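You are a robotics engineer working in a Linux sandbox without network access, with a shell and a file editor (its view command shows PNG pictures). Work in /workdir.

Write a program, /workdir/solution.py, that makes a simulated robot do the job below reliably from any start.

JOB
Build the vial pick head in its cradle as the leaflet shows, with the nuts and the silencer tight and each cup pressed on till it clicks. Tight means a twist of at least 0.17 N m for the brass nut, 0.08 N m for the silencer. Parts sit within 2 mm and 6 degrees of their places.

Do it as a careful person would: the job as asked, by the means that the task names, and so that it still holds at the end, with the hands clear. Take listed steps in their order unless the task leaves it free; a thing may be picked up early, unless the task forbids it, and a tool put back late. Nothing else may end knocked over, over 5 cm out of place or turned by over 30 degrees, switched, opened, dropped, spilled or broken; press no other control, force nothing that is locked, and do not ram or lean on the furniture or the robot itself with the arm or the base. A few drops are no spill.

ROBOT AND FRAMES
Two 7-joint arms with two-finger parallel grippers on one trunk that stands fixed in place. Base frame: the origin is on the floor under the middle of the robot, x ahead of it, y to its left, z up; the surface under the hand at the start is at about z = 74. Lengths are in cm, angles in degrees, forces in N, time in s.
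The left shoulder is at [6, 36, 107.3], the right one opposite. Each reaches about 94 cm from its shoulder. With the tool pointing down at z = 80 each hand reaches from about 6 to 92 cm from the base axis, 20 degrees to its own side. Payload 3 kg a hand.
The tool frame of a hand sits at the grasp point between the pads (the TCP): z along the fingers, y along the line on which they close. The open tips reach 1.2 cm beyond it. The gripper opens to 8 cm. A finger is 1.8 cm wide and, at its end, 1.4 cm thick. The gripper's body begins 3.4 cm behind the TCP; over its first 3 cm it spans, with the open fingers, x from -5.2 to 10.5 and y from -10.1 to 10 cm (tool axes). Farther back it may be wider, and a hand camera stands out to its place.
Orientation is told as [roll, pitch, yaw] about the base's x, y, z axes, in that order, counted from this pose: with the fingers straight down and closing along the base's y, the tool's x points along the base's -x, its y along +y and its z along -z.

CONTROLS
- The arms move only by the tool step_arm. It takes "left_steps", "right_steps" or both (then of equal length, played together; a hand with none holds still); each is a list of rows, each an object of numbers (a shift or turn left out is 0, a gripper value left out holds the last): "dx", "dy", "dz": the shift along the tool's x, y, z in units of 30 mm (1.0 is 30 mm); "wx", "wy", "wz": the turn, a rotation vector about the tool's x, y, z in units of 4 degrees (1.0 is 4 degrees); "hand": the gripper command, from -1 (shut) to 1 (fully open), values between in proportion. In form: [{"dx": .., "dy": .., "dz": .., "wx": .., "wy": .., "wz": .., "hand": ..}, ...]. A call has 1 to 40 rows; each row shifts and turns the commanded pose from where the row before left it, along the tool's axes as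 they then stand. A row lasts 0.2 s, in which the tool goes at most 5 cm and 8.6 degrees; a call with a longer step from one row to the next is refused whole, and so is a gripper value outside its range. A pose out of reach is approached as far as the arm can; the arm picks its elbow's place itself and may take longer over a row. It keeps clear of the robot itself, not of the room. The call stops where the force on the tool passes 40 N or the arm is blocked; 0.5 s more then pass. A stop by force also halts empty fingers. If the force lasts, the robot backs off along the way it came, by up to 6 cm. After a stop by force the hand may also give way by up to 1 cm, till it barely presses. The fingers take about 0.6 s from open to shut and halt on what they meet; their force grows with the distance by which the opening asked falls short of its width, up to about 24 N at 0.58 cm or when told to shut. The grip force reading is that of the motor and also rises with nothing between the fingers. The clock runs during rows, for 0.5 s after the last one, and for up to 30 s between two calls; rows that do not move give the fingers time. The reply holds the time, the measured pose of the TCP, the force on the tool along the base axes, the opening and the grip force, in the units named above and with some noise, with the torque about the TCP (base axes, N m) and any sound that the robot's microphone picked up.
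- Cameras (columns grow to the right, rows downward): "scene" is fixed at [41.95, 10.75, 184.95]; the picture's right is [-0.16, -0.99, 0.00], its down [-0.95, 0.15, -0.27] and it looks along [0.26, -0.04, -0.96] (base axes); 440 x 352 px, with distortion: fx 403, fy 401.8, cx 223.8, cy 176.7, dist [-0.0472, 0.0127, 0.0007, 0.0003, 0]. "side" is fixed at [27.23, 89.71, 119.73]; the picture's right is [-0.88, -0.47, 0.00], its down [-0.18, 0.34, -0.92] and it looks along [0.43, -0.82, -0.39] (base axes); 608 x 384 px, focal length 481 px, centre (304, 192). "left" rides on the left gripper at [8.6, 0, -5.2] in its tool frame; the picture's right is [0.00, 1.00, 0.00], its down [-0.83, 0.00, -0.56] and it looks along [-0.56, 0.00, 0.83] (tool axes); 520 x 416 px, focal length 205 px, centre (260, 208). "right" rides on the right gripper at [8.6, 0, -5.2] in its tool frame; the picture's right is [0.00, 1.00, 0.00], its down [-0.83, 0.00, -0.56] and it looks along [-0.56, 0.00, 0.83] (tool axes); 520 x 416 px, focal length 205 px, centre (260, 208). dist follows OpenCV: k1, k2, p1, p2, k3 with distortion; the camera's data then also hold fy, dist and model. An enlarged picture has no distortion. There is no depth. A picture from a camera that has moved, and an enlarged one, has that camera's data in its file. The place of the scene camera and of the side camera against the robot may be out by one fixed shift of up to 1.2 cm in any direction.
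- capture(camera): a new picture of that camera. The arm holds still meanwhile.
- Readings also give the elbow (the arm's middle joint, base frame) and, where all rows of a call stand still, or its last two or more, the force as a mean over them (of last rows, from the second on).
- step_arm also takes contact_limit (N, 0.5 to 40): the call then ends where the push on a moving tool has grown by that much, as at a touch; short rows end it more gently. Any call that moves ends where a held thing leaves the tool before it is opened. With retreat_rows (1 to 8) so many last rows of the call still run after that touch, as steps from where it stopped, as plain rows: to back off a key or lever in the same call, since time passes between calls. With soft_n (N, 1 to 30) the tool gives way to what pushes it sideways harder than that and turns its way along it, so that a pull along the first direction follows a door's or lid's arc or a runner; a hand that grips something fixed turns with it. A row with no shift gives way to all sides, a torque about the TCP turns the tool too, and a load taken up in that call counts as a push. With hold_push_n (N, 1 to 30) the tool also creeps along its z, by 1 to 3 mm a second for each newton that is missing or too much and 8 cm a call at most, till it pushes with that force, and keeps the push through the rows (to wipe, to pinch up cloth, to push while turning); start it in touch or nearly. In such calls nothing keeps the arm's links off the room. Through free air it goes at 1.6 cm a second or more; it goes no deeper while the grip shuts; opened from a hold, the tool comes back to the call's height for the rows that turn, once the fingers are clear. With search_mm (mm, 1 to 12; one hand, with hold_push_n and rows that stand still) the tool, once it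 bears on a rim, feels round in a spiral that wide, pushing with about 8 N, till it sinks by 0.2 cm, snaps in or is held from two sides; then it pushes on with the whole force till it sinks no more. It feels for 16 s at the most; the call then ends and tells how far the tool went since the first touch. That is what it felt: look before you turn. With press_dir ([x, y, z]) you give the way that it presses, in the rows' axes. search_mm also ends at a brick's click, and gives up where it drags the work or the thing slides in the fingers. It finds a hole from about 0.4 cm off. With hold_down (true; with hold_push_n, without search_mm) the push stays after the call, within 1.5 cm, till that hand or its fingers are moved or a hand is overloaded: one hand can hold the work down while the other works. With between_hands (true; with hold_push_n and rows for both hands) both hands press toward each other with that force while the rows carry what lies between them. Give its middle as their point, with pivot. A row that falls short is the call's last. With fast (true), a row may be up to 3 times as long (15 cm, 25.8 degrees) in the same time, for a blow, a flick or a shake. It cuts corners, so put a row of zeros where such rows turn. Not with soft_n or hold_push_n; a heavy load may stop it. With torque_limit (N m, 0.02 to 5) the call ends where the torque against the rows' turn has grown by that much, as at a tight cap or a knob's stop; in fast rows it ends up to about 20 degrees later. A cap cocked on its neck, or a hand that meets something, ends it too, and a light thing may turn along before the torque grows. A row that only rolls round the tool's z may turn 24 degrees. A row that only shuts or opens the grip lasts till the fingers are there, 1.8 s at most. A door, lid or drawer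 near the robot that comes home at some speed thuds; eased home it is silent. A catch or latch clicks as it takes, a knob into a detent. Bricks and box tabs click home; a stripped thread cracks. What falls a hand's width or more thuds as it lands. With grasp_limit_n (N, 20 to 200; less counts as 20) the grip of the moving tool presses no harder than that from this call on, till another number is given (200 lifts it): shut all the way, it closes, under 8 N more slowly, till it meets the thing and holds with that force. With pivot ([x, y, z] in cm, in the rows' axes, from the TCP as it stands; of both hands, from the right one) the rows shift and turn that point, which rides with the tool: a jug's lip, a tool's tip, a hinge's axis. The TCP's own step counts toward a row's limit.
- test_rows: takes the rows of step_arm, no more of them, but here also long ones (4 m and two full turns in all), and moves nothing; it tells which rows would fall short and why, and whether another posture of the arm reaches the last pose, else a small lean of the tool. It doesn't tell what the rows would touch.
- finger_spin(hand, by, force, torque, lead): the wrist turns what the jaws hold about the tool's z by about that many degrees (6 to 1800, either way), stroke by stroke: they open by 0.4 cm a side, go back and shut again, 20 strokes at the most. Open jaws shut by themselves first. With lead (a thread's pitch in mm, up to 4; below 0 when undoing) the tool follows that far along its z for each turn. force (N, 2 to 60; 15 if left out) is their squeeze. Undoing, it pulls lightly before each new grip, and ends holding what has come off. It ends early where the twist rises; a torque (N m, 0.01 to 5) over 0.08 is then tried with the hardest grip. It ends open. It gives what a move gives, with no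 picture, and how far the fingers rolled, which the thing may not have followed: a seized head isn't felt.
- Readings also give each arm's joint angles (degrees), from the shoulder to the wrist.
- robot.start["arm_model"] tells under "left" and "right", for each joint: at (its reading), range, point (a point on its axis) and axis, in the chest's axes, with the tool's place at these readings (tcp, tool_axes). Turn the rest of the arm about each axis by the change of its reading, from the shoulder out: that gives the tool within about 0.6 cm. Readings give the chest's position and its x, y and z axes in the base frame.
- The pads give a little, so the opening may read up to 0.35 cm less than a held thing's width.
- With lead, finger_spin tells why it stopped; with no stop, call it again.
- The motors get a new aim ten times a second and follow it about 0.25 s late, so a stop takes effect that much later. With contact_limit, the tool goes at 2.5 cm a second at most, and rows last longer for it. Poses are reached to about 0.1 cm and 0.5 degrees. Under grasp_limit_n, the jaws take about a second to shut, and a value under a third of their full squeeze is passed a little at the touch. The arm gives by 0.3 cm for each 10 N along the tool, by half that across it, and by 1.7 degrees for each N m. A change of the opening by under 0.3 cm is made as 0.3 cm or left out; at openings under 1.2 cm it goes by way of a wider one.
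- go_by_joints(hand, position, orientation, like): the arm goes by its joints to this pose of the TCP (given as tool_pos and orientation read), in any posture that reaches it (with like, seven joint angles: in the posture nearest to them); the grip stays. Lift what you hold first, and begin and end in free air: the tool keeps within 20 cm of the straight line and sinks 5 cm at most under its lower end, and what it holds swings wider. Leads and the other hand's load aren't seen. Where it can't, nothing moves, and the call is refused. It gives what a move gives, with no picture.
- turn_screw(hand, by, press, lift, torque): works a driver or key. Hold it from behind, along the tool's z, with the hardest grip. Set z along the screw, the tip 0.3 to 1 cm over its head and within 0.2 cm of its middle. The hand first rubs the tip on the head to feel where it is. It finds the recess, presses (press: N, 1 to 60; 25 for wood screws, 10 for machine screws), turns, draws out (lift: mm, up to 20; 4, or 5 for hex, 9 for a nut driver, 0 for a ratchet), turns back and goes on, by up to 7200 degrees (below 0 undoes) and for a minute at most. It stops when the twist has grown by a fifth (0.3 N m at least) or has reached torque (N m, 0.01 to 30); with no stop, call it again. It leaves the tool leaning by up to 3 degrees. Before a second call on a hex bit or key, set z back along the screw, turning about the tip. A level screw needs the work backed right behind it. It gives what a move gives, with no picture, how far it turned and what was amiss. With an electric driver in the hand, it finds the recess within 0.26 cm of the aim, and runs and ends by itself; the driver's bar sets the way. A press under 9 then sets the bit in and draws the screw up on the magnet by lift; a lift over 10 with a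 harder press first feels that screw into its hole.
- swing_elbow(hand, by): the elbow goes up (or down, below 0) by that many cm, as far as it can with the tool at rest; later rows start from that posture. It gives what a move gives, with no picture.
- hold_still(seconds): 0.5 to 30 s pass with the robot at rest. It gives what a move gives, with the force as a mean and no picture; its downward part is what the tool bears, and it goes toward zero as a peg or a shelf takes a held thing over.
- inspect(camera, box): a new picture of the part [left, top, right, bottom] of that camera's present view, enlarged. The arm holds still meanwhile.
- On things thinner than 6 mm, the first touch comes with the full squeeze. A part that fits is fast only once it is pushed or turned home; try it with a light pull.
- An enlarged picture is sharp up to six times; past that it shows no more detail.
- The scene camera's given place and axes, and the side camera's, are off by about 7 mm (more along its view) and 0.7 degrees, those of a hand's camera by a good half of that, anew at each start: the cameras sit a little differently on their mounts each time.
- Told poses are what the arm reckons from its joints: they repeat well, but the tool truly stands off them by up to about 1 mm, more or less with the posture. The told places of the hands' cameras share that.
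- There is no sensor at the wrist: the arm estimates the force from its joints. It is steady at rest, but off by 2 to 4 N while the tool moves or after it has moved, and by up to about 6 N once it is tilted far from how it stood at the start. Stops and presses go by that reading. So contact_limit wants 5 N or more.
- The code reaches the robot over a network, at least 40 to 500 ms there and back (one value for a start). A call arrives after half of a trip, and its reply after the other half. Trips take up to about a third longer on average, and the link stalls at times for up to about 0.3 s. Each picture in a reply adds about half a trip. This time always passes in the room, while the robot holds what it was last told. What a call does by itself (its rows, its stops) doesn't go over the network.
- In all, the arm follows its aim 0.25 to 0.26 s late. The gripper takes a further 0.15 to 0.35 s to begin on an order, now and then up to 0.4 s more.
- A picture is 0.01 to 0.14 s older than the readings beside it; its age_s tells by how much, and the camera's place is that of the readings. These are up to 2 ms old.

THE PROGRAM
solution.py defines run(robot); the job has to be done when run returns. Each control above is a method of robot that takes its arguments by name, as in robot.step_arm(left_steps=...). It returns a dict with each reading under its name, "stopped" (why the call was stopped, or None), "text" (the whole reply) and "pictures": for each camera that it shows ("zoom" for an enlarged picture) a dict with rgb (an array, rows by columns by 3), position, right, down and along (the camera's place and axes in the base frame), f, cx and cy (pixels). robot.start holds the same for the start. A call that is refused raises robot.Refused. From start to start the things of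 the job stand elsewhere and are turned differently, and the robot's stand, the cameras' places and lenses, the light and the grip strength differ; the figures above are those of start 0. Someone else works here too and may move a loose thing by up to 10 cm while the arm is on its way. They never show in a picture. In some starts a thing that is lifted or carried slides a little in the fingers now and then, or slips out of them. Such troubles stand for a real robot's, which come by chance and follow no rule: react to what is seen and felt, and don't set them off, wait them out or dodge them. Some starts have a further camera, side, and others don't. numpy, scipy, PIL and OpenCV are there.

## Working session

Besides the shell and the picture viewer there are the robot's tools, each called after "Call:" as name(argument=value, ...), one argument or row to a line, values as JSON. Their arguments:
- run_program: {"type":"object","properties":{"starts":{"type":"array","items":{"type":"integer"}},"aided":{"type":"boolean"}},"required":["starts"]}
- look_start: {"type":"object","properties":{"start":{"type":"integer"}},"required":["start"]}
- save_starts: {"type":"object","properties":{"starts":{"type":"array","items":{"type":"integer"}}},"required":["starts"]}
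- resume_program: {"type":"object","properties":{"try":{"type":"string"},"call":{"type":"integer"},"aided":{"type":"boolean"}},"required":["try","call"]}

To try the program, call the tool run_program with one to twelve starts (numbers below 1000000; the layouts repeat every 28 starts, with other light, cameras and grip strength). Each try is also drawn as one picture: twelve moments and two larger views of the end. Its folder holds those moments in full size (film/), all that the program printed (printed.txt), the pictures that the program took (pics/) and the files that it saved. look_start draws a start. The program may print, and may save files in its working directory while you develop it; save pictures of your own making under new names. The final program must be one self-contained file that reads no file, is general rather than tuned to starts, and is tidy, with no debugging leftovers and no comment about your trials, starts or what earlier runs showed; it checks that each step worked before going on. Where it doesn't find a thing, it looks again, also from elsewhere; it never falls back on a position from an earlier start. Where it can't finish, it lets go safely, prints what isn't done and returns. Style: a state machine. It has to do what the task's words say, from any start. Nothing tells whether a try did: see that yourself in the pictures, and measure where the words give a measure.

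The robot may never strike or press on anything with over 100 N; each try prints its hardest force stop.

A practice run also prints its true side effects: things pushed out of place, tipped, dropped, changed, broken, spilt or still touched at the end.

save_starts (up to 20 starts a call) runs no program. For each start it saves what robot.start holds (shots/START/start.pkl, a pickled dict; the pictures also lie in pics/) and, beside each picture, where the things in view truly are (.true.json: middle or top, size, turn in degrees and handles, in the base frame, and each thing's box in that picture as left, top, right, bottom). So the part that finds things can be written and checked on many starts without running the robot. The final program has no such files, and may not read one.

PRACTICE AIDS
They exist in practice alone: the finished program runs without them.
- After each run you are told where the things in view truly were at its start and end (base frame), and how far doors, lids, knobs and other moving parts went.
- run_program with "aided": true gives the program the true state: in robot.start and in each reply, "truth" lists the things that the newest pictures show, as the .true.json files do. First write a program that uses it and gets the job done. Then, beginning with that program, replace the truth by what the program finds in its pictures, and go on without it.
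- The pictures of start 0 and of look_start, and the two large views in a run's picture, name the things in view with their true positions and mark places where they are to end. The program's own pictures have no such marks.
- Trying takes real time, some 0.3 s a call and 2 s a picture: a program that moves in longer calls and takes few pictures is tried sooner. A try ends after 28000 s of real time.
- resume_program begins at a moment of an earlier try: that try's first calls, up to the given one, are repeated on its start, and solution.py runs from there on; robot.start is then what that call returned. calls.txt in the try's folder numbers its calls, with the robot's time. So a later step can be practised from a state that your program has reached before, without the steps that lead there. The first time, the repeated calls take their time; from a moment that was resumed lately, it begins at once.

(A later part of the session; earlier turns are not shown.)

```bash
cd /workdir; ls runs | tail -8; ls -la runs/032_start*/ | head -30; cat runs/032_start5/log.txt | cut -c1-1500 | head -60
```

```text
031_start28
031_start32
031_start35
031_start38
031_start41
032_start0
032_start2
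032_start5
runs/032_start0/:
total 209356
drwxr-xr-x  4 agent agent     12288 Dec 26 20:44 .
drwxr-xr-x 62 agent agent      4096 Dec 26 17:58 ..
drwxr-xr-x  2 agent agent     86016 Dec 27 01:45 .link
-rw-r--r--  1 agent agent     22304 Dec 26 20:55 log.txt
drwxr-xr-x  2 agent agent     69632 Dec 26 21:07 pics
-rw-r--r--  1 agent agent         0 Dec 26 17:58 printed.txt
-rw-r--r--  1 agent agent 198591670 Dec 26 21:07 rec.pkl
-rw-r--r--  1 agent agent       361 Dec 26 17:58 snap_0_calibrate.pkl
-rw-r--r--  1 agent agent     63332 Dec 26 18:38 snap_1006_fetch.pkl
-rw-r--r--  1 agent agent     63332 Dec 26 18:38 snap_1006_gather.pkl
-rw-r--r--  1 agent agent     63200 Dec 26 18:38 snap_1009_recover.pkl
-rw-r--r--  1 agent agent     63200 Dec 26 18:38 snap_1011_survey.pkl
-rw-r--r--  1 agent agent     64483 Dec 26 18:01 snap_102_relay.pkl
-rw-r--r--  1 agent agent     63332 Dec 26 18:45 snap_1056_fetch.pkl
-rw-r--r--  1 agent agent     63332 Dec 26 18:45 snap_1056_gather.pkl
-rw-r--r--  1 agent agent     63200 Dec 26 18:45 snap_1059_recover.pkl
-rw-r--r--  1 agent agent     63200 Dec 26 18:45 snap_1061_survey.pkl
-rw-r--r--  1 agent agent     64484 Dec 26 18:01 snap_110_gather.pkl
-rw-r--r--  1 agent agent     64484 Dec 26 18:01 snap_110_survey.pkl
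-rw-r--r--  1 agent agent     63330 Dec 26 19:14 snap_1184_recover.pkl
-rw-r--r--  1 agent agent     63330 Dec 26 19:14 snap_1184_survey.pkl
-rw-r--r--  1 agent agent     64483 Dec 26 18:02 snap_118_relay.pkl
-rw-r--r--  1 agent agent     64483 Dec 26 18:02 snap_119_recover.pkl
-rw-r--r--  1 agent agent     63332 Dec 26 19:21 snap_1226_fetch.pkl
-rw-r--r--  1 agent agent     63332 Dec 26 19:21 snap_1226_gather.pkl
-rw-r--r--  1 agent agent     63200 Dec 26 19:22 snap_1229_recover.pkl
-rw-r--r--  1 agent agent     64357 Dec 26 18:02 snap_122_survey.pkl
-rw-r--r--  1 agent agent     63200 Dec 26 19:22 snap_1231_survey.pkl
[0 0s calibrate] [57 89s survey] note spacer [ 56.79 -33.79  74.89] 0 129 1.0 | note spacer [ 60.46 -27.73  74.89] 0 140 1.0 | note spacer [66.55  1.25 74.89] 0 161 1.0 | note spacer [ 74.37 -20.84  74.89] 0 136 1.0 | note spacer [ 75.13 -14.56  74.89] 0 102 1.0 | note nut [ 78.23 -21.24  75.04] 0 -123 1.0 | note nut [85.49 -7.6  75.04] 0 -129 1.0 | note cup [65.5  -9.11 75.02] 0 178 1.0 | note cup [ 67.49 -14.79  75.02] 0 168 1.0 | note cup [67.85 -4.37 75.02] 0 -171 1.0 | note cup [ 68.7  -27.24  75.02] 0 155 1.0 | note cup [ 69.89 -32.33  75.02] 0 146 1.0 | 
[71 103s gather] pick nut 0 0.99 | [77 121s relay] relay: DROP nut [65.97  3.47 83.  ] | [79 127s recover] [82 132s survey] note nut [69.21 -2.07 75.1 ] 91 -47 0.95 | 
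[87 139s gather] pick nut 0 0.99 | [94 159s relay] hold [-0.01 -0.01 -0.03] 0.2 0.97 | [103 175s survey] 
[103 175s gather] gather: the nut cannot be reached | [103 175s recover] [105 178s survey] note nut [69.35 -1.96 75.1 ] 91 -46 0.95 | 
[108 180s gather] gather: the nut cannot be reached | [108 180s recover] [108 180s survey] note nut [69.34 -1.94 75.1 ] 91 -47 0.95 | 
[111 187s gather] gather: the nut cannot be reached | [111 187s recover] [111 187s survey] note nut [69.38 -1.91 75.09] 90 -47 0.95 | 
[114 192s gather] gather: the nut cannot be reached | [114 192s recover] [114 192s survey] note nut [69.37 -1.92 75.09] 90 -48 0.95 | 
[117 198s gather] gather: the nut cannot be reached | SKIP lost stem 5.0 | 
[117 198s fetch] pick stem 0 0.84 | [124 216s insert] insert: DROP stem [75.61 16.41 88.95] | [126 222s recover] [127 223s survey] note nut [69.3  -2.02 75.09] 90 -48 0.95 | 
[133 237s gather] gather: the nut cannot be reached | [133 237s recover] [133 237s survey] note nut [69.36 -1.94 75.09] 90 -47 0.95 | 
[136 239s gather] gather: the nut cannot be reached | [136 239s recover] [136 239s survey] note nut [69.39 -1.95 75.09] 90 -47 0.95 | 
[139 245s gather] gather: the nut cannot be reached | [139 245s recover] [139 245s survey] note nut [69.39 -1.94 75.1 ] 91 -46 0.95 | 
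[142 250s gather] gather: the nut cannot be reached | [142 250s recover] [142 250s survey] note nut [69.34 -1.96 75.1 ] 91 -47 0.95 | 
[145 257s gather] gather: the nut cannot be reached | SKIP lost stem 2.5 | 
[145 257s fetch] pick stem 0 0.82 | [152 275s insert] insert: DROP stem [72.04 32.7  88.94] | [154 280s recover] [155 281s survey] note nut [69.36 -1.92 75.09] 91 -47 0.95 | 
[161 289s gather] gather: the nut cannot be reached | [161 289s recover] [161 289s survey] note nut [69.36 -1.93 75.1 ] 91 -47 0.95 | 
[164 295s gather] gather: the nut cannot be reached | [164 295s recover] [164 295s survey] note nut [69.37 -1.93 75.1 ] 91 -47 0.95 | 
[167 301s gather] gather: the nut cannot be reached | [167 301s recover] [167 301s survey] note nut [69.36 -1.95 75.1 ] 91 -47 0.95 | 
[170 307s gather] gather: the nut cannot be reached | [170 307s recover] [170 307s survey] note nut [69.37 -1.94 75.1 ] 91 -47 0.95 | 
[173 313s gather] gather: the nut cannot be reached | SKIP lost stem 0.0 | 
[173 313s fetch] pick stem 0 0.86 | [180 332s insert] insert: DROP stem [76.86 14.32 88.87] | [182 338s recover] [183 339s survey] note nut [69.3  -2.01 75.09] 90 -48 0.95 | 
[189 354s gather] gather: the nut cannot be reached | [189 354s recover] [189 354s survey] note nut [69.34 -1.93 75.09] 90 -47 0.95 | 
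[192 355s gather] gather: the nut cannot be reached | [192 355s recover] [192 355s survey] note nut [69.38 -1.93 75.1 ] 91 -47 0.95 | 
[195 361s gather] gather: the nut cannot be reached | [195 361s recover] [195 361s survey] note nut [69.36 -1.93 75.1 ] 91 -47 0.95 | 
[198 367s gather] gather: the nut cannot be reached | [198 367s recover] [198 367s survey] note nut [69.36 -1.95 75.1 ] 91 -46 0.95 | 
[201 373s gather] gather: the nut cannot be reached | SKIP lost stem -2.5 | 
[201 373s fetch] pick stem 0 0.8 | [208 391s insert] insert: DROP stem [71.65 33.95 88.89] | [210 396s recover] [211 397s survey] note spacer [66.46  1.23 74.93] 90 -66 0.84 | note nut [69.33 -1.95 75.1 ] 91 -47 0.95 | 
[218 410s gather] gather: the nut cannot be reached | [218 410s recover] [218 410s survey] note nut [69.32 -1.9  75.1 ] 91 -47 0.95 | 
[221 415s gather] gather: the nut cannot be reached | [221 415s recover] [221 415s survey] note nut [69.39 -1.96 75.1 ] 91 -47 0.95 | 
[224 420s gather] gather: the nut cannot be reached | [224 420s recover] [224 420s survey] note nut [69.36 -1.94 75.09] 91 -47 0.95 | 
[227 426s gather] gather: the nut cannot be reached | [227 426s recover] [227 426s survey] note nut [69.38 -1.92 75.1 ] 91 -47 0.95 | 
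[230 431s gather] gather: the nut cannot be reached | SKIP lost stem -5.0 | 
[230 431s fetch] [235 451s survey] note nut [69.37 -1.92 75.1 ] 91 -47 0.95 | 
[241 460s gather] gather: the nut cannot be reached | [241 460s recover] [241 460s survey] note nut [69.41 -1.93 75.1 ] 91 -47 0.95 | 
[244 466s gather] gather: the nut cannot be reached | [244 466s recover] [244 466s survey] note nut [69.36 -1.95 75.1 ] 91 -46 0.95 | 
[247 471s gather] gather: the nut cannot be reached | [247 471s recover] [247 471s survey] note nut [69.39 -1.95 75.1 ] 91 -47 0.95 | 
[250 478s gather] gather: the nut cannot be reached | [250 478s recover] [250 478s survey] note nut [69.33 -1.94 75.1 ] 91 -46 0.95 | 
[253 484s gather] gather: the nut cannot be reached | [253 484s recover] [253 484s survey] note nut [69.38 -1.94 75.1 ] 91 -47 0.95 | 
[256 490s gather] gather: the nut cannot be reached | SKIP lost keeper plate 0.0 | SKIP no stem spacer 5.0 | SKIP no stem spacer 2.5 | SKIP no stem spacer 0.0 | SKIP no stem spacer -2.5 | SKIP no stem spacer -5.0 | SKIP no stem cup 5.0 | SKIP no stem cup 2.5 | SKIP no stem cup 0.0 | SKIP no stem cup -2.5 | SKIP no stem cup -5.0 | 
[256 490s fetch] pick nut 0 1.0 | [263 508s insert] insert: DROP nut [63.47  7.97 88.09] | [265 512s recover] [266 513s survey] note nut [64.28 14.73 75.04] 180 -168 0.95 | note nut [69.18 -2.01 75.09] 90 -48 0.95 | 
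[273 532s gather] pick nut 180 1.0 | [280 547s relay] hold [-0.01 -0.01  0.02] 104.0 0.86 | [288 566s survey] note nut [61.91  9.22 75.1 ] 91 91 0.87 | 
[291 572s gather] pick nut 91 0.89 | [297 590s relay] hold [-0.01  0.    0.08] 11.1 0.93 | [305 606s survey] 
[305 606s gather] gather: the nut cannot be reached | [305 606s recover] [307 609s survey] note nut [69.36 -1.93 75.09] 90 -47 0.95 | 
[312 618s gather] gather: the nut cannot be reached | [312 618s recover] [312 618s survey] note nut [69.39 -1.98 75.1 ] 91 -46 0.95 | 
[315 625s gather] gather: the nut cannot be reached | [315 625s recover] [315 625s survey] note nut [69.34 -1.93 75.09] 91 -47 0.95 | 
[318 632s gather] gather: the nut cannot be reached | [318 632s recover] [318 632s survey] note nut [69.36 -1.95 75.09] 90 -47 0.95 | 
[321 638s gather] gather: the nut cannot be reached | SKIP lost nut -9.0 | 
[321 638s fetch] pick silencer 0 0.97 | [328 658s relay] relay: DROP silencer [67.74 12.29 86.02] | [330 665s recover] [331 666s survey] note nut [69.26 -2.02 75.08] 90 -48 0.95 | seek silencer [68.38  9.37 76.14] 0 0.69 | note silencer [68.78  9.25 76.13] 0 -57 0.84 | 
[348 787s gather] gather: the nut cannot be reached | [348 787s recover] [348 787s survey] note nut [69.39 -1.92 75.09] 90 -47 0.95 | 
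[351 788s gather] gather: the nut cannot be reached | [351 788s recover] [351 788s survey] note nut [69.37 -1.95 75.09] 91 -47 0.95 | 
[354 795s gather] gather: the nut cannot be reached | [354 795s recover] [354 795s survey] note nut [69.36 -1.96 75.1 ] 91 -46 0.95 | 
[357 804s gather] gather: the nut cannot be reached | [357 804s recover] [357 804s survey] note nut [69.36 -1.96 75.09] 91 -47 0.95 | 
[360 811s gather] gather: the nut cannot be reached | [360 811s recover] [360 811s survey] note nut [69.37 -1.95 75.1 ] 91 -46 0.95 | 
[363 817s gather] gather: the nut cannot be reached | [363 817s recover] [363 817s survey] note nut [69.34 -1.92 75.1 ] 91 -46 0.95 | 
[366 823s gather] gather: the nut cannot be reached | [366 823s recover] [366 823s survey] note nut [69.36 -1.93 75.09] 90 -47 0.95 | 
[369 830s gather] gather: the nut cannot be reached | [369 830s recover] [369 830s survey] note nut [69.34 -1.92 75.1 ] 91 -47 0.95 | 
[372 837s gather] gather: the nut cannot be reached | [372 837s recover] [372 837s survey] note nut [69.38 -1.93 75.1 ] 91 -47 0.95 | 
[375 844s gather] gather: the nut cannot be reached | [375 844s recover] [375 844s survey] note nut [69.37 -1.96 75.1 ] 91 -47 0.95 | 
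[378 850s gather] gather: the nut cannot be reached | [378 850s recover] [378 850s survey] note nut [69.38 -1.94 75.09] 90 -47 0.95 | 
[381 858s gather] gather: the nut cannot be reached | [381 858s finish] not done: 1 x silencer | 17 of 18 parts are fitted. | calls 382 cpu 381 {'go_by_joints': (21, 73), 'step_arm': (163, 435), 'capture': (62, 58), 'hold_still': (33, 28), 'inspect': (103, 131)} | 
```

```bash
cd /workdir; for r in 032_start0 032_start2 032_start5; do echo $r; ls -l --time-style=+%H:%M:%S runs/$r/snap_* | awk '{print $6,$7}' | sed 's/runs.*snap_//;s/.pkl//' | sort -t' ' -k2,2n | awk '{printf "%s %s; ", $1, $2} END {print ""}' | fold -w 3000 | awk '{print}' | tr ';' '\n' | awk 'NR%6==1' | tr '\n' ';'; echo; ls -l --time-style=+%d-%H:%M:%S runs/$r | grep -v snap_; done; ps aux --sort=-%cpu | head -5
```

```text
032_start0
17:58:26 0_calibrate; 18:00:59 87_gather; 18:01:47 110_survey; 18:02:41 139_survey; 18:03:50 174_survey; 18:05:01 208_survey; 18:06:17 242_survey; 18:07:31 276_survey; 18:08:44 310_survey; 18:10:15 343_insert; 18:11:08 365_gather; 18:11:59 389_recover; 18:13:01 419_fetch; 18:13:32 438_insert; 18:14:53 475_gather; 18:15:54 504_relay; 18:16:47 530_fetch; 18:17:21 546_survey; 18:18:10 570_insert; 18:18:48 589_confirm; 18:19:12 605_gather; 18:19:59 629_survey; 18:20:44 649_survey; 18:21:46 678_survey; 18:22:44 ; 18:23:35 721_recover; 18:24:31 747_confirm; 18:25:09 766_gather; 18:26:17 797_fasten; 18:27:00 822_fetch; 18:27:47 845_insert; 18:28:39 874_survey; 18:29:34 899_fetch; 18:30:33 927_fetch; 18:31:34 956_recover; 18:45:21 1056_gather; 19:21:52 1226_fetch; 19:25:33 1250_recover; 20:14:16 1524_fetch; 20:43:56 1687_gather;
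total 209252
-rw-r--r-- 1 agent agent     22304 26-20:55:39 log.txt
drwxr-xr-x 2 agent agent     69632 26-21:07:45 pics
-rw-r--r-- 1 agent agent         0 26-17:58:24 printed.txt
-rw-r--r-- 1 agent agent 198591670 26-21:07:47 rec.pkl
-rw-r--r-- 1 agent agent    104575 26-17:58:23 solution.py
032_start2
17:58:26 0_calibrate; 18:01:12 88_gather; 18:02:41 119_gather; 18:03:29 141_recover; 18:04:36 170_fetch; 18:07:02 240_insert; 18:13:20 299_fetch; 18:14:16 323_insert; 18:15:52 358_relay; 18:17:17 393_survey; 18:18:46 426_fetch; 18:19:47 448_gather; 18:20:24 464_survey; 18:20:30 468_gather; 18:20:32 470_survey; 18:20:36 474_gather; 18:21:09 494_insert; 18:22:06 517_fetch; 18:23:20 550_recover; 18:24:20 579_fetch; 18:25:13 603_insert; 18:26:18 635_fetch; 18:27:13 651_gather; 18:27:57 674_survey;; 18:29:07 709_gather; 18:29:57 731_survey; 18:30:49 755_fetch; 18:31:35 779_insert; 18:32:33 807_survey; 18:33:27 824_survey; 18:34:54 853_recover; 18:35:53 875_fetch; 18:36:33 891_gather; 18:37:59 924_fetch; 18:38:32 939_recover; 18:39:07 955_recover; 18:39:48 973_gather; 18:40:39 1000_insert; 18:41:28 1023_gather; 18:42:39 1054_gather; 18:43:48 1083_survey; 18:58:32 1159_gather; 19:37:54 1399_survey; 20:03:52 1568_survey; 20:16:32 1651_gather;
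total 240940
-rw-r--r-- 1 agent agent     23773 26-21:18:50 log.txt
drwxr-xr-x 2 agent agent     69632 26-21:34:49 pics
-rw-r--r-- 1 agent agent         0 26-17:58:23 printed.txt
-rw-r--r-- 1 agent agent 229729502 26-21:34:50 rec.pkl
-rw-r--r-- 1 agent agent    104575 26-17:58:23 solution.py
032_start5
17:58:26 0_calibrate; 18:01:05 87_gather; 18:01:50 108_gather; 18:02:07 114_gather; 18:02:35 126_recover; 18:02:57 136_recover; 18:03:15 142_recover; 18:03:44 155_survey; 18:04:05 164_survey; 18:04:23 170_survey; 18:05:11 189_gather; 18:05:27 195_gather; 18:05:47 201_fetch; 18:06:28 218_recover; 18:06:43 224_recover; 18:07:01 230_gather; 18:07:46 244_recover; 18:08:04 250_recover; 18:08:26 256_gather; 18:09:56 288_survey; 18:10:52 307_survey; 18:11:19 315_survey; 18:11:56 328_relay; 18:15:13 351_gather; 18:15:27 354_survey; 18:15:48 360_survey; 18:16:10 366_survey; 18:16:30 372_survey; 18:16:51 378_survey;
total 56120
-rw-r--r-- 1 agent agent     7836 01-00:00:00 calls.txt
drwxr-xr-x 2 agent agent     4096 26-18:17:32 film
-rw-r--r-- 1 agent agent  1159460 01-00:00:00 film.png
-rw-r--r-- 1 agent agent     8873 26-18:17:07 log.txt
drwxr-xr-x 2 agent agent    12288 26-18:16:56 pics
-rw-r--r-- 1 agent agent      311 26-18:17:07 printed.txt
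-rw-r--r-- 1 agent agent 45070138 26-18:17:07 rec.pkl
-rw-r--r-- 1 agent agent   104575 26-17:58:22 solution.py
USER       PID %CPU %MEM    VSZ   RSS TTY      STAT START   TIME COMMAND
root        51 19.1  0.0      0     0 ?        S    Dec26 210:27 [kswapd0]
root      7764  7.2  0.0      0     0 ?        I<   01:27   1:36 [kworker/1:1H-kblockd]
root      7745  0.3  0.0      0     0 ?        I    Dec26   0:48 [kworker/0:1-events]
```

```bash
cd /workdir; for r in 032_start0 032_start2; do echo; echo $r; sed -E 's/note (spacer|cup|nut) \[[^]]*\] 0 -?[0-9]+ 1.0 \| //g' runs/$r/log.txt | cut -c1-420 | head -c 13000; done
```

```text
032_start0
[0 0s calibrate] [57 81s survey] note nut [ 76.42 -17.13  75.02] 0 -62 0.99 | note cup [73.67 -9.68 74.99] 0 144 0.98 | 
[71 92s gather] pick nut 0 0.99 | [77 108s relay] relay: DROP nut [65.19  3.01 81.73] | [79 114s recover] [82 118s survey] note nut [64.13  4.76 75.02] 180 -177 0.95 | 
[87 125s gather] pick nut 0 0.0 | gather: a nut is not where it was seen | [91 138s recover] [93 140s survey] note nut [ 70.17 -14.41  75.02] 0 -53 0.98 | 
[96 142s gather] pick nut 0 0.99 | [102 153s relay] hold [-0.01  0.02  0.  ] 0.3 0.99 | [110 166s survey] 
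[110 166s gather] pick nut 180 1.0 | [118 182s relay] relay: the left arm was stopped: stopped in row 7 (left hand): the held thing left the tool; the commanded pose is now the measured one | [119 184s recover] [122 188s survey] note nut [62.24  4.81 75.07] 91 0 0.95 | 
[125 191s gather] pick nut 92 0.99 | [131 206s relay] hold [ 0.   -0.    0.05] 90.1 0.95 | [139 217s survey] note nut [61.92 18.3  75.07] 90 0 0.95 | 
[142 221s gather] pick nut 91 0.97 | [148 236s relay] hold [-0.02  0.01  0.02] 90.1 0.95 | [156 247s survey] note nut [61.9  19.2  75.07] 90 -3 0.95 | 
[159 251s gather] pick nut 91 0.98 | [165 267s relay] hold [-0.01  0.01  0.15] 89.9 0.95 | [174 279s survey] note nut [61.97 18.84 75.07] 90 -3 0.95 | 
[177 282s gather] pick nut 91 0.98 | [183 298s relay] hold [-0.01  0.01  0.03] 90.1 0.92 | [191 309s survey] note nut [62.01 19.19 75.07] 90 -6 0.95 | 
[194 313s gather] pick nut 91 0.98 | [200 329s relay] hold [-0.01  0.01  0.05] 90.3 0.94 | [208 340s survey] note nut [61.83 18.47 75.07] 91 -6 0.95 | 
[211 343s gather] pick nut 91 0.98 | [217 358s relay] hold [-0.02  0.01  0.04] 90.0 0.95 | [225 369s survey] note nut [61.82 18.53 75.07] 90 -5 0.95 | 
[228 372s gather] pick nut 91 0.98 | [234 388s relay] hold [-0.01  0.01  0.03] 90.0 0.95 | [242 398s survey] note nut [61.99 18.44 75.07] 90 -5 0.95 | 
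[245 402s gather] pick nut 92 0.98 | [251 417s relay] hold [-0.01  0.01  0.04] 89.8 0.91 | [259 428s survey] note nut [61.94 18.43 75.07] 90 -5 0.95 | 
[262 432s gather] pick nut 91 0.99 | [268 446s relay] hold [-0.02  0.01  0.03] 90.0 0.95 | [276 457s survey] note nut [61.8  18.44 75.07] 90 -5 0.95 | 
[279 461s gather] pick nut 91 0.98 | [285 476s relay] hold [-0.02  0.01  0.02] 90.0 0.95 | [293 486s survey] note nut [61.89 18.5  75.07] 91 -5 0.95 | 
[296 490s gather] pick nut 91 0.98 | [302 506s relay] hold [-0.02  0.01  0.04] 90.0 0.95 | [310 516s survey] note nut [61.95 18.49 75.07] 91 -5 0.95 | 
[313 520s gather] pick nut 91 0.99 | [319 537s relay] hold [-0.02 -0.   -0.  ] 13.0 0.92 | relay: the nut did not come down on the bench | [326 551s recover] [328 554s relay] hold [-0.51  0.02  0.36] 89.9 0.91 | SKIP lost stem 5.0 | 
[337 568s fetch] pick stem 0 0.74 | [343 579s insert] insert: DROP stem [71.55 26.57 88.87] | [345 583s recover] [346 584s survey] note nut [61.85 18.53 75.07] 91 -6 0.95 | 
[351 594s gather] pick nut 93 0.98 | [357 606s relay] hold [-0.02 -0.    0.06] 10.3 0.96 | [365 621s survey] 
[365 621s gather] 
[365 621s fetch] pick stem 0 0.82 | [373 636s insert] hold [0.   0.01 0.  ] 0.2 0.88 | mouth [0.01 0.02 0.  ] | short -0.0 | [380 651s confirm] confirm stem 2.5 [ 0.06 -0.01 -0.02] 0.95 | 
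[381 651s fetch] pick stem 0 0.83 | [387 662s insert] insert: DROP stem [72.58 22.86 88.79] | [389 667s recover] [390 668s survey] seek stem [66.67 20.67 74.75] 96 1.06 | note stem [66.66 20.69 74.75] 96 -60 0.97 | 
[405 690s gather] 
[405 690s fetch] pick stem 0 0.87 | [411 701s insert] hold [ 0.02  0.01 -0.01] 0.1 0.9 | mouth [0.03 0.01 0.  ] | short 0.01 | [418 715s confirm] confirm stem 0.0 [ 0.07 -0.   -0.04] 0.88 | 
[419 715s fetch] pick stem 0 0.92 | [425 727s insert] insert: DROP stem [61.92 47.09 88.81] | [427 730s recover] [428 731s survey] 
[432 733s gather] 
[432 733s fetch] pick stem 0 0.93 | [438 746s insert] hold [0.01 0.01 0.01] 0.3 0.9 | mouth [0.02 0.03 0.  ] | short -0.01 | [445 761s confirm] confirm stem -2.5 [ 0.01 -0.   -0.06] 0.87 | 
[446 761s fetch] pick stem 96 0.75 | [452 772s relay] hold [0.21 0.14 0.09] 90.2 0.59 | [461 788s survey] seek stem [62.   19.13 74.77] 97 0.94 | note stem [62.27 19.05 74.77] 96 -103 0.89 | 
[475 808s gather] 
[475 808s fetch] pick stem 96 0.9 | [481 823s relay] relay: DROP stem [60.67 12.7  88.19] | [483 828s recover] [484 829s survey] seek stem [60.5  13.12 74.76] 96 0.91 | note stem [61.12 13.08 74.76] 96 79 0.92 | 
[498 847s gather] 
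[498 847s fetch] pick stem 96 0.87 | [504 860s relay] hold [-0.06  0.   -0.17] 1.9 0.7 | [512 876s survey] 
[512 876s gather] 
[512 876s fetch] pick stem 0 0.82 | [520 893s insert] hold [-0.01  0.01  0.01] 0.2 0.87 | mouth [0.02 0.02 0.  ] | short 0.02 | [529 910s confirm] confirm stem -5.0 [ 0.03 -0.02 -0.01] 0.87 | 
[530 910s fetch] [534 922s survey] 
[536 925s gather] 
[536 925s fetch] [543 936s insert] insert: DROP keeper plate [82.05 31.87 86.06] | [545 940s recover] [546 941s survey] 
[548 945s gather] 
[548 945s fetch] [555 956s insert] plate [0.02 0.01 0.01] [ 0.01 -1.    0.  ] 1.0 | short -0.01 | [563 971s confirm] confirm keeper plate 0.0 [0.05 0.07 0.08] 0.87 | SKIP no stem spacer 5.0 | 
[564 971s fetch] pick spacer 0 1.0 | [570 981s insert] insert: DROP spacer [66.56  5.43 86.63] | [572 986s recover] [573 987s survey] note nut [64.88  5.05 75.02] 0 0 0.97 | 
[576 991s gather] 
[576 991s fetch] pick spacer 0 1.0 | [582 1002s insert] hold [-0.03  0.01  0.03] 0.1 1.0 | mouth [0.04 0.04 0.  ] | short -0.04 | [589 1016s confirm] confirm spacer 2.5 [ 0.07  0.01 -0.09] 0.8 | 
[590 1016s fetch] pick spacer 0 1.0 | [596 1026s insert] insert: DROP spacer [ 66.47 -11.38  86.6 ] | [598 1031s recover] [599 1032s survey] note nut [64.93  5.06 75.02] 0 -53 0.98 | 
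[605 1039s gather] 
[605 1039s fetch] pick spacer 0 1.0 | [612 1053s insert] hold [-0.02  0.01  0.03] 0.3 1.0 | mouth [0.05 0.04 0.  ] | short -0.04 | [619 1067s confirm] confirm spacer 0.0 [ 0.07  0.   -0.04] 0.73 | 
[620 1067s fetch] pick spacer 0 1.0 | [626 1079s insert] insert: DROP spacer [ 62.65 -12.81  86.68] | [628 1083s recover] [629 1084s survey] note spacer [ 58.65 -15.14  74.92] 91 116 0.95 | note nut [64.95  5.05 75.02] 0 -94 0.98 | 
[635 1091s gather] 
[635 1091s fetch] pick spacer 0 1.0 | [641 1106s relay] hold [-0.03  0.01  0.01] 0.0 0.85 | [649 1120s survey] 
[649 1120s gather] 
[649 1120s fetch] pick spacer 0 1.0 | [657 1135s insert] hold [-0.03  0.01  0.02] 0.0 1.0 | mouth [0.02 0.05 0.  ] | short -0.05 | [666 1150s confirm] confirm spacer -2.5 [ 0.03 -0.   -0.03] 0.69 | 
[667 1150s fetch] pick spacer 90 1.0 | [673 1161s relay] relay: DROP spacer [58.97  4.65 81.41] | [675 1168s recover] [678 1171s survey] note spacer [59.27 -3.53 74.92] 91 90 0.95 | note nut [64.92  5.06 75.02] 0 -95 0.89 | 
[682 1176s gather] 
[682 1176s fetch] pick spacer 89 1.0 | [689 1200s relay] hold [-0.01 -0.   -0.  ] 13.4 0.89 | [697 1214s survey] 
[697 1214s gather] 
[697 1214s fetch] pick spacer 0 0.99 | [705 1230s insert] hold [-0.02  0.    0.04] 0.5 1.0 | mouth [0.02 0.03 0.  ] | short -0.02 | [712 1243s confirm] confirm spacer -5.0 [ 0.06  0.   -0.06] 0.85 | SKIP no stem cup 5.0 | 
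[713 1243s fetch] pick cup 0 1.0 | [719 1255s insert] insert: DROP cup [68.16 -1.17 87.92] | [721 1259s recover] [722 1260s survey] note nut [64.89  5.05 75.02] 0 -73 0.98 | 
[728 1268s gather] 
[728 1268s fetch] pick cup 0 1.0 | [735 1282s insert] hold [-0.01  0.01  0.04] 0.1 0.95 | mouth [0.04 0.03 0.  ] | short 0.09 | [742 1294s fasten] pressed [ 0.17 -0.05  1.24] [-5.1, 2.7, 19.9] snap | [747 1300s confirm] confirm cup 2.5 [ 0.07  0.   -0.02] 1.0 | 
[748 1300s fetch] pick cup 0 1.0 | [757 1319s relay] relay: DROP cup [ 74.59 -24.02  81.93] | [759 1323s recover] [762 1327s survey] note nut [64.95  5.02 75.02] 0 -134 0.94 | 
[766 1329s gather] 
[766 1329s fetch] pick cup 0 1.0 | [772 1340s relay] hold [-0.01  0.02  0.01] 0.3 0.91 | [780 1353s survey] 
[780 1353s gather] 
[780 1353s fetch] pick cup 0 1.0 | [788 1368s insert] hold [-0.01  0.    0.03] 0.5 0.7 | mouth [0.04 0.06 0.  ] | short 0.11 | [797 1382s fasten] pressed [ 0.1  -0.11  1.25] [-5.2, 1.3, 20.5] snap | [802 1388s confirm] confirm cup 0.0 [0.06 0.01 0.  ] 0.95 | 
[803 1388s fetch] pick cup 0 1.0 | [811 1405s relay] relay: DROP cup [61.75  2.02 81.93] | [813 1411s recover] [816 1414s survey] note nut [64.91  5.05 75.02] 0 -52 0.93 | note cup [65.05 -3.4  74.76] 91 -58 0.93 | 
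[822 1422s gather] 
[822 1422s fetch] pick cup 0 1.0 | [829 1438s relay] hold [-0.02  0.01  0.  ] 0.3 0.95 | [837 1452s survey] 
[837 1452s gather] 
[837 1452s fetch] pick cup 0 1.0 | [845 1466s insert] hold [0.01 0.15 0.23] 5.4 0.75 | mouth None | short 0.12 | [855 1481s fasten] pressed [ 0.1  -0.05  1.23] [-3.1, 1.3, 19.7] snap | [860 1487s confirm] confirm cup -2.5 [ 0.07 -0.    0.02] 0.96 | 
[861 1487s fetch] pick cup 0 1.0 | [869 1504s relay] relay: DROP cup [68.37 -3.88 82.91] | [871 1508s recover] [874 1511s survey] note nut [64.92  5.   75.02] 0 -64 0.98 | note cup [71.38 -7.27 74.99] 0 132 0.99 | 
[878 1514s gather] 
[878 1514s fetch] pick cup 0 1.0 | [885 1529s insert] hold [0.03 0.02 0.68] 1.2 0.61 | mouth [0.03 0.03 0.  ] | short -0.26 | [893 1544s fasten] pressed [ 0.25 -0.08  1.28] [-4.8, 0.7, 20.3] snap | [898 1550s confirm] confirm cup -5.0 [0.07 0.   0.02] 0.94 | 
[899 1550s fetch] pick nut 0 1.0 | [905 1560s insert] insert: DROP nut [73.41 18.13 88.17] | [907 1565s recover] [908 1566s survey] note nut [64.85  5.09 75.02] 0 -36 0.9 | note nut [70.66 15.71 75.02] 0 -92 0.99 | 
[912 1570s gather] pick nut 0 1.0 | [919 1590s relay] hold [-0.02  0.01 -0.  ] 0.1 0.93 | [927 1602s survey] 
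[927 1602s gather] 
[927 1602s fetch] pick nut 0 0.99 | [935 1617s insert] hold [0.01 0.   0.01] 0.4 0.97 | mouth [0.04 0.   0.  ] | hold [-0. -0.  0.] 0.1 0.9 | SKIP ok nut -9.0 | 
[948 1639s fetch] pick silencer 0 1.0 | [954 1650s relay] relay: DROP silencer [62.25 37.76 82.22] | [956 1654s recover] [959 1658s survey] note spacer [66.32  3.2  74.92] 90 -94 0.68 | seek silencer [77.32 23.34 76.5 ] 0 0.53 | note silencer [77.18 23.2  75.44] 90 90 0.41 | seek silencer [75.57 25.49 76.13] 0 0.41 | seek silencer [71.13 30.03 76.12] 0 0.37 | note nut [63.55  7.99 75.02] 0 61 0.98 | note nut [64.95  
[1006 1913s gather] 
[1006 1913s fetch] pick silencer 0 0.2 | fetch: a silencer is not where it was seen | [1009 1925s recover] [1011 1928s survey] seek silencer [69.55 30.04 76.12] 0 0.46 | note silencer [71.09 31.41 76.12] 180 51 0.54 | seek silencer [59.59 52.01 76.67] 89 0.36 | seek silencer [57.45 50.85 76.65] 89 0.34 | note nut [64.92  5.03 75.02] 0 130 0.98 | seek silencer [64.77  4.08 75.05] 89 0.63 | note silencer [64.82  4.99 7
[1056 2178s gather] 
[1056 2178s fetch] pick silencer 0 0.16 | fetch: a silencer is not where it was seen | [1059 2190s recover] [1061 2193s survey] seek silencer [69.56 30.07 76.12] 0 0.43 | seek silencer [66.55 33.03 76.12] 0 0.36 | seek silencer [59.61 52.05 76.67] 90 0.35 | note nut [64.92  5.04 75.08] 91 60 0.89 | seek silencer [64.83  4.12 75.06] 89 0.62 | note silencer [64.79  4.97 76.13] 0 169 0.69 | seek silencer [72.97 -5.83 76
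[1226 3549s gather] 
[1226 3549s fetch] pick silencer 180 0.45 | fetch: a silencer is not where it was seen | [1229 3564s recover] [1231 3567s survey] seek silencer [63.03  8.81 76.12] 0 0.5 | note silencer [63.04  8.08 76.11] 0 171 0.81 | 
[1245 3661s gather] 
[1245 3661s fetch] pick silencer 0 0.36 | fetch: a silencer is not where it was seen | [1250 3676s recover] [1252 3679s survey] note nut [64.84  5.06 75.02] 0 -36 0.9 | seek silencer [74.59 -1.15 75.42] 88 0.62 | note silencer [74.5  -2.46 75.4 ] 89 91 0.35 | seek silencer [75.09 20.88 75.08] 90 0.58 | note silencer [74.03 21.98 75.42] 89 -179 0.38 | seek silencer [71.09 30.85 76.13] 180 0.48 | note silencer [70.69 2
[1524 5573s gather] 
[1524 5573s fetch] pick silencer 0 0.38 | fetch: a silencer is not where it was seen | [1527 5587s recover] [1529 5591s survey] seek silencer [71.1  29.12 76.13] 180 0.48 | note silencer [70.67 30.01 76.12] 180 174 0.63 | seek silencer [57.33 51.69 77.72] 0 0.38 | seek silencer [57.77 50.49 75.07] 90 0.37 | note nut [64.93  5.05 75.02] 0 134 0.97 | seek silencer [64.82  4.06 75.05] 89 0.58 | note silencer [64.79  4.9
[1687 6752s gather] 
[1687 6752s fetch] pick silencer 0 0.21 | fetch: a silencer is not where it was seen | [1690 6767s recover] [1692 6770s survey] seek silencer [69.53 30.12 76.12] 0 0.43 | seek silencer [57.33 51.67 77.72] 0 0.36 | seek silencer [57.79 50.5  75.07] 90 0.36 | note nut [64.92  4.97 75.02] 0 135 0.98 | 

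032_start2
[0 0s calibrate] [57 93s survey] note nut [66.08 -5.42 75.05] 0 -107 0.97 | 
[71 107s gather] pick nut 0 1.0 | [77 127s relay] relay: DROP nut [65.62  5.61 83.12] | [79 133s recover] [82 137s survey] note nut [62.33  1.11 75.05] 180 170 0.94 | 
[88 145s gather] pick nut 180 0.94 | [94 162s relay] hold [-0.01 -0.    0.04] 103.8 0.83 | [102 181s survey] note nut [61.87  7.78 75.09] 90 85 0.94 | 
[105 188s gather] pick nut 90 0.96 | [111 207s relay] hold [-0.01  0.    0.03] 12.6 0.9 | [119 225s survey] 
[119 225s gather] 
[119 225s fetch] pick stem 0 0.84 | [125 240s insert] hold [0.   0.   0.01] 0.1 0.88 | mouth [ 0.01 -0.    0.  ] | short 0.0 | [132 256s confirm] confirm stem 5.0 [ 0.03 -0.01  0.02] 0.91 | 
[133 256s fetch] pick stem 0 0.88 | [139 269s insert] insert: DROP stem [65.92 29.51 88.9 ] | [141 275s recover] [142 276s survey] seek stem [64.05 33.25 78.31] 0 0.71 | note stem [63.91 33.25 78.32] 0 13 0.94 | 
[156 297s gather] 
[156 297s fetch] pick stem 0 0.77 | [162 309s insert] hold [ 0.12 -0.01 -0.09] 1.7 0.92 | mouth [ 0.01 -0.01  0.  ] | short -0.05 | [169 325s confirm] confirm stem 2.5 [ 0.02 -0.01  0.03] 0.84 | 
[170 325s fetch] pick stem 0 0.77 | [176 338s insert] insert: DROP stem [70.79 23.58 88.78] | [178 343s recover] [179 344s survey] seek stem [67.76 31.73 74.8 ] 97 0.94 | note stem [67.85 31.75 74.8 ] 97 129 0.69 | seek stem [67.76 31.73 74.8 ] 97 0.91 | note stem [67.82 31.75 74.8 ] 97 132 0.66 | seek stem [61.8  30.75 74.81] 96 0.6 | note stem [63.16 30.57 76.7 ] 0 -142 0.25 | seek stem [ 91.37 -15.89  76.71] 0 0.3
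[234 424s gather] 
[234 424s fetch] pick stem 0 0.87 | [240 436s insert] hold [ 0.01 -0.   -0.02] 0.2 0.83 | mouth [-0.02 -0.    0.  ] | short 0.01 | [247 453s confirm] confirm stem 0.0 [-0.   -0.01  0.01] 0.87 | 
[248 453s fetch] pick stem 0 0.84 | [254 466s insert] insert: DROP stem [73.79 21.55 88.9 ] | [256 472s recover] [257 473s survey] seek silencer [65.68 23.96 76.15] 0 0.54 | note silencer [66.46 24.18 76.15] 180 134 0.56 | seek silencer [73.28 24.26 76.54] 0 0.39 | seek silencer [60.37 31.16 76.69] 89 0.38 | seek silencer [62.57  5.76 76.15] 0 0.6 | note silencer [62.91  7.48 76.14] 0 -120 0.83 | seek silencer [73.  
[299 688s gather] 
[299 688s fetch] pick stem 96 0.96 | [306 708s relay] hold [-0.06  0.   -0.11] 1.0 0.62 | [315 732s survey] 
[315 732s gather] 
[315 732s fetch] pick stem 0 0.81 | [323 751s insert] hold [ 0.01  0.   -0.  ] 0.1 0.88 | mouth [-0.   -0.02  0.  ] | short 1.22 | short 0.01 | [333 778s confirm] confirm stem -2.5 [-0.05 -0.01  0.02] 0.87 | 
[334 778s fetch] [338 791s survey] seek stem [68.79 30.82 74.77] 96 0.91 | note stem [68.86 30.89 74.8 ] 96 129 0.73 | 
[352 812s gather] 
[352 812s fetch] pick stem 96 0.79 | [358 825s relay] relay: DROP stem [65.46 24.11 81.16] | [360 829s recover] [363 834s survey] seek stem [64.72 28.02 74.8 ] 96 0.76 | note stem [64.53 28.22 74.8 ] 96 -24 0.75 | 
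[377 856s gather] 
[377 856s fetch] pick stem 96 0.79 | [383 872s relay] hold [-0.02 -0.    0.44] 90.5 0.72 | [393 897s survey] seek stem [61.52 30.47 74.81] 96 0.69 | note stem [60.38 30.27 78.3 ] 0 135 0.29 | seek stem [61.52 30.49 74.8 ] 96 0.65 | note stem [60.36 30.28 78.3 ] 0 167 0.26 | seek stem [63.32 16.51 74.8 ] 96 0.61 | note stem [63.17 16.48 74.8 ] 97 -126 0.82 | 
[411 925s gather] 
[411 925s fetch] pick stem 96 1.01 | [417 942s relay] note nut [63.36  7.77 75.06] 0 131 0.86 | hold [-0.06  0.01 -0.11] 1.7 0.68 | [426 967s survey] 
[426 967s gather] 
[426 967s fetch] pick stem 0 0.79 | [434 984s insert] hold [ 0.01  0.   -0.  ] 0.0 0.87 | mouth [-0.05 -0.    0.  ] | short 0.01 | [441 1000s confirm] confirm stem -5.0 [-0.03 -0.02  0.02] 0.87 | 
[442 1000s fetch] [446 1016s survey] 
[448 1018s gather] 
[448 1018s fetch] [452 1029s survey] 
[454 1032s gather] 
[454 1032s fetch] [461 1045s insert] insert: DROP keeper plate [79.48 20.9  86.14] | [463 1050s recover] [464 1052s survey] 
[466 1056s gather] 
[466 1056s fetch] fetch: the keeper plate cannot be reached | [466 1056s recover] [466 1056s survey] 
[468 1058s gather] 
[468 1058s fetch] fetch: the keeper plate cannot be reached | [468 1058s recover] [468 1058s survey] 
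[470 1060s gather] 
[470 1060s fetch] fetch: the keeper plate cannot be reached | [470 1060s recover] [470 1060s survey] 
[472 1062s gather] 
[472 1062s fetch] fetch: the keeper plate cannot be reached | [472 1062s recover] [472 1062s survey] 
[474 1063s gather] 
[474 1063s fetch] fetch: the keeper plate cannot be reached | SKIP lost keeper plate 0.0 | 
[474 1063s fetch] pick spacer 0 1.0 | [480 1076s insert] insert: DROP spacer [68.88  1.51 86.73] | [482 1080s recover] [483 1081s survey] 
[488 1088s gather] 
[488 1088s fetch] pick spacer 0 1.0 | [494 1101s insert] hold [-0.04  0.    0.01] 0.3 1.0 | mouth [-0.01  0.02  0.  ] | short -0.21 | [501 1118s confirm] confirm spacer 5.0 [-0.01  0.03 -0.57] 0.34 | confirm spacer 5.0 [-0.01  0.01 -1.04] 0.63 | 
[505 1121s fetch] pick spacer 0 1.0 | [511 1133s insert] insert: DROP spacer [73.53  3.26 86.77] | [513 1138s recover] [514 1139s survey] 
[517 1143s gather] 
[517 1143s fetch] pick spacer 0 1.0 | [523 1155s insert] hold [-0.05  0.   -0.03] 0.2 1.0 | mouth [-0.01  0.01  0.  ] | short 1.62 | short -0.32 | [533 1175s confirm] confirm spacer 2.5 [ 0.01  0.01 -0.09] 0.3 | confirm spacer 2.5 [-0.01 -0.   -0.  ] 0.31 | confirm spacer 2.5 [ 0.   -0.04 -1.02] 0.82 | 
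[540 1183s fetch] pick spacer 0 1.0 | [548 1201s relay] relay: DROP spacer [67.99  6.35 80.57] | [550 1208s recover] [553 1213s survey] 
[558 1222s gather] 
[558 1222s fetch] pick spacer 0 1.0 | [564 1235s insert] hold [-0.03  0.    0.05] 0.2 0.98 | mouth [-0.01  0.01  0.  ] | short -0.26 | [572 1251s confirm] confirm spacer 0.0 [-0.02  0.01 -0.04] 0.27 | confirm spacer 0.0 [-0.02  0.    0.05] 0.3 | confirm spacer 0.0 [ 0.01  0.03 -1.05] 0.79 | 
[579 1259s fetch] pick spacer 0 1.0 | [587 1277s relay] relay: DROP spacer [67.96  5.75 80.73] | [589 1283s recover] [592 1288s survey] 
[597 1296s gather] 
[597 1296s fetch] pick spacer 0 1.0 | [603 1308s insert] hold [-0.03 -0.    0.01] 0.3 0.98 | mouth [-0.05  0.    0.  ] | short -0.41 | [612 1324s confirm] confirm spacer -2.5 [-0.06  0.01 -0.06] 0.3 | confirm spacer -2.5 [-0.05  0.03 -0.65] 0.4 | confirm spacer -2.5 [-0.01 -0.01 -1.08] 0.75 | 
[619 1332s fetch] pick spacer 0 1.0 | [627 1350s relay] relay: DROP spacer [70.44 -2.56 84.11] | [629 1356s recover] [632 1360s survey] note spacer [ 62.62 -20.23  74.93] 89 -120 0.95 | 
[635 1362s gather] 
[635 1362s fetch] pick spacer 89 0.98 | [641 1379s relay] relay: the right arm was stopped: stopped in row 5 (right hand): the held thing left the tool; the commanded pose is now the measured one | [643 1390s recover] [646 1395s survey] 
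[651 1404s gather] 
[651 1404s fetch] pick spacer 0 1.0 | [657 1417s insert] hold [-0.03 -0.   -0.  ] 0.0 1.0 | mouth [-0.04 -0.03  0.  ] | short -0.21 | [664 1431s confirm] confirm spacer -5.0 [-0.04 -0.02 -1.  ] 0.71 | 
[665 1431s fetch] pick cup 0 1.0 | [671 1444s insert] insert: DROP cup [69.45  1.37 86.74] | [673 1449s recover] [674 1450s survey] 
[677 1454s gather] 
[677 1454s fetch] pick cup 0 1.0 | [683 1469s insert] hold [-0.03  0.   -0.07] 0.2 0.97 | mouth [-0.03  0.01  0.  ] | short 0.14 | [691 1483s fasten] pressed [ 0.14 -0.11  1.28] [-6.0, 1.1, 17.1] snap | [696 1490s confirm] confirm cup 5.0 [-0.02 -0.   -0.  ] 1.0 | 
[697 1490s fetch] pick cup 0 1.0 | [703 1502s insert] insert: DROP cup [74.09  4.88 88.01] | [705 1508s recover] [706 1509s survey] note cup [61.46  0.05 74.79] 90 14 0.93 | 
[709 1513s gather] 
[709 1513s fetch] pick cup 0 1.0 | [716 1531s relay] hold [-0.04 -0.01 -0.08] 0.1 0.92 | [724 1547s survey] 
[724 1547s gather] 
[724 1547s fetch] pick cup 0 0.0 | fetch: a cup is not where it was seen | [729 1558s recover] [731 1561s survey] 
[734 1563s gather] 
[734 1563s fetch] pick cup 0 1.0 | [740 1576s insert] hold [-0.01  0.01 -0.02] 0.2 0.82 | mouth [-0.06 -0.04  0.  ] | short 0.1 | [749 1592s fasten] pressed [ 0.14 -0.09  1.26] [-4.7, -0.1, 16.8] snap | [754 1599s confirm] confirm cup 2.5 [ 0.02  0.02 -0.06] 1.0 | 
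[755 1599s fetch] pick cup 0 1.0 | [763 1616s relay] relay: DROP cup [68.28  6.39 81.94] | [765 1624s recover] [768 1628s survey] note cup [68.08  6.32 75.03] 0 165 0.99 | 
[773 1636s gather] 
[773 1636s fetch] pick cup 0 1.0 | [779 1648s insert] hold [-0.   -0.    0.03] 0.1 0.65 | mouth [-0.03 -0.    0.  ] | short 0.14 | [788 1665s fasten] pressed [0.11 0.   1.22] [-4.7, 3.4, 18.0] snap | [793 1672s confirm] confirm cup 0.0 [-0.02 -0.    0.02] 0.99 | 
[794 1672s fetch] pick cup 0 1.0 | [802 1690s relay] relay: DROP cup [ 66.47 -14.43  82.03] | [804 1694s recover] [807 1699s survey] note cup [ 66.72 -19.93  74.79] 90 -88 0.92 | 
[810 1702s gather] 
[810 1702s fetch] pick cup 90 1.0 | [816 1717s relay] hold [-0.04  0.   -0.1 ] 16.5 0.98 | [824 1735s survey] 
[824 1735s gather] 
[824 1735s fetch] pick cup 0 1.0 | [832 1753s insert] hold [-0.   -0.    0.01] 0.4 0.6 | mouth [-0.05 -0.    0.  ] | short 0.13 | [839 1768s fasten] pressed [ 0.15 -0.02  1.26] [-5.5, 0.3, 20.4] snap | [844 1775s confirm] confirm cup -2.5 [-0.04 -0.01  0.03] 1.0 | 
[845 1775s fetch] pick cup 90 0.96 | [851 1790s relay] relay: DROP cup [66.85  8.36 87.22] | [853 1796s recover] [854 1798s survey] note cup [64.67  4.1  74.78] 89 162 0.95 | 
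[857 1800s gather] 
[857 1800s fetch] pick cup 89 0.96 | [864 1818s relay] hold [-0.01  0.01 -0.15] 89.9 0.2 | [872 1834s survey] note cup [63.63 17.09 74.78] 90 142 0.95 | 
[875 1840s gather] 
[875 1840s fetch] pick cup 89 1.0 | [881 1854s relay] relay: the left arm was stopped: stopped in row 5 (left hand): the held thing left the tool; the commanded pose is now the measured one | [883 1867s recover] [886 1871s survey] note cup [59.69 12.62 75.03] 180 0 1.0 | 
[891 1880s gather] 
[891 1880s fetch] pick cup 180 1.0 | [897 1898s relay] hold [-0.23 -0.01 -0.11] 103.4 0.98 | [905 1916s survey] note cup [61.78 16.88 74.8 ] 91 0 0.94 | 
[910 1925s gather] 
[910 1925s fetch] pick cup 91 0.98 | [916 1941s relay] hold [0.03 0.01 0.12] 17.2 0.76 | [924 1958s survey] 
[924 1958s gather] 
[924 1958s fetch] pick cup 0 1.0 | [932 1974s insert] hold [-0.01  0.01 -0.  ] 0.3 0.53 | insert: the cup is not seen in the left hand | [935 1981s recover] [936 1984s insert] hold [-0.  0. -0.] 0.2 0.49 | insert: the cup is not seen in the left hand | [939 1987s recover] [940 1989s relay] hold [-0.02  0.    0.01] 0.0 0.91 | [948 2004s survey] 
[948 2004s gather] 
[948 2004s fetch] pick cup 0 1.0 | [954 2014s insert] insert: the left arm was stopped: stopped in row 14 (left hand): the held thing left the tool; the commanded pose is now the measured one | [955 2018s recover] [956 2019s survey] note cup [60.55 13.41 74.79] 90 -12 0.95 | 
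[959 2023s gather] 
[959 2023s fetch] pick cup 90 0.98 | [965 2038s relay] hold [-0.02 -0.    0.04] 17.9 0.77 | [973 2055s survey] 
[973 2055s gather] 
[973 2055s fetch] pick cup 0 1.0 | [981 2072s insert] hold [-0.01  0.   -0.06] 0.1 0.58 | mouth [-0.05 -0.03  0.  ] | short 0.14 | [988 2087s fasten] pressed [ 0.25 -0.03  1.26] [-4.2, 0.5, 18.9] snap | [993 2094s confirm] confirm cup -5.0 [-0.06 -0.    0.03] 0.99 | 
[994 2094s fetch] pick nut 0 1.0 | [1000 2106s insert] insert: DROP nut [63.44  7.73 88.19] | [1002 2110s recover] [1003 2111s survey] note nut [64.85  8.66 75.11] 91 31 0.95 | 
[1006 2114s gather] pick nut 91 1.0 | [1012 2130s relay] hold [-0.01 -0.    0.03] 90.1 0.98 | [1020 2146s survey] note nut [64.18  7.99 75.11] 91 -88 0.9 | 
[1023 2151s gather] pick nut 90 0.97 | [1029 2166s relay] hold [-0.01  0.02  0.  ] 90.2 0.98 | [1037 2178s survey] note nut [63.5   7.98 75.11] 91 -88 0.91 | 
[1040 2181s gather] pick nut 93 0.97 | [1046 2200s relay] hold [-0.    0.01  0.05] 11.3 0.73 | [1054 2216s survey] 
[1054 2216s gather] 
[1054 2216s fetch] pick nut 0 1.0 | [1060 2229s insert] hold [ 0.01  0.01 -0.01] 0.5 0.78 | mouth [-0.07 -0.04  0.  ] | hold [-0.   -0.01  0.06] 0.1 0.99 | SKIP ok nut -9.0 | 
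[1072 2253s fetch] pick silencer 0 0.99 | [1078 2266s relay] relay: DROP silencer [66.06 21.31 82.12] | [1080 2271s recover] [1083 2276s survey] seek silencer [64.8  19.51 75.1 ] 91 0.89 | note silencer [64.88 19.53 75.06] 90 -92 0.69 | seek silencer [74.48 20.38 75.49] 89 0.77 | note silencer [74.08 20.52 75.48] 89 -179 0.41 | seek silencer [62.29 30.75 76.16] 0 0.37 | seek silencer [62.8   5.9  76.16] 0 0.6 | note 
[1131 2678s gather] 
[1131 2678s fetch] pick silencer 92 0.84 | [1137 2702s relay] hold [-0.   -0.08  0.06] 90.1 0.92 | [1145 2716s survey] seek silencer [63.49 16.92 75.1 ] 91 0.93 | note silencer [63.57 16.89 75.08] 89 -112 0.72 | 
[1159 2856s gather] 
[1159 2856s fetch] pick silencer 89 0.5 | fetch: a silencer is not where it was seen | [1162 2872s recover] [1164 2875s survey] seek silencer [63.49 16.94 75.12] 92 0.86 | note silencer [63.55 16.88 75.06] 89 -112 0.67 | seek silencer [74.6  20.32 75.52] 91 0.75 | note silencer [74.07 20.49 75.49] 90 -179 0.43 | seek silencer [72.9
```

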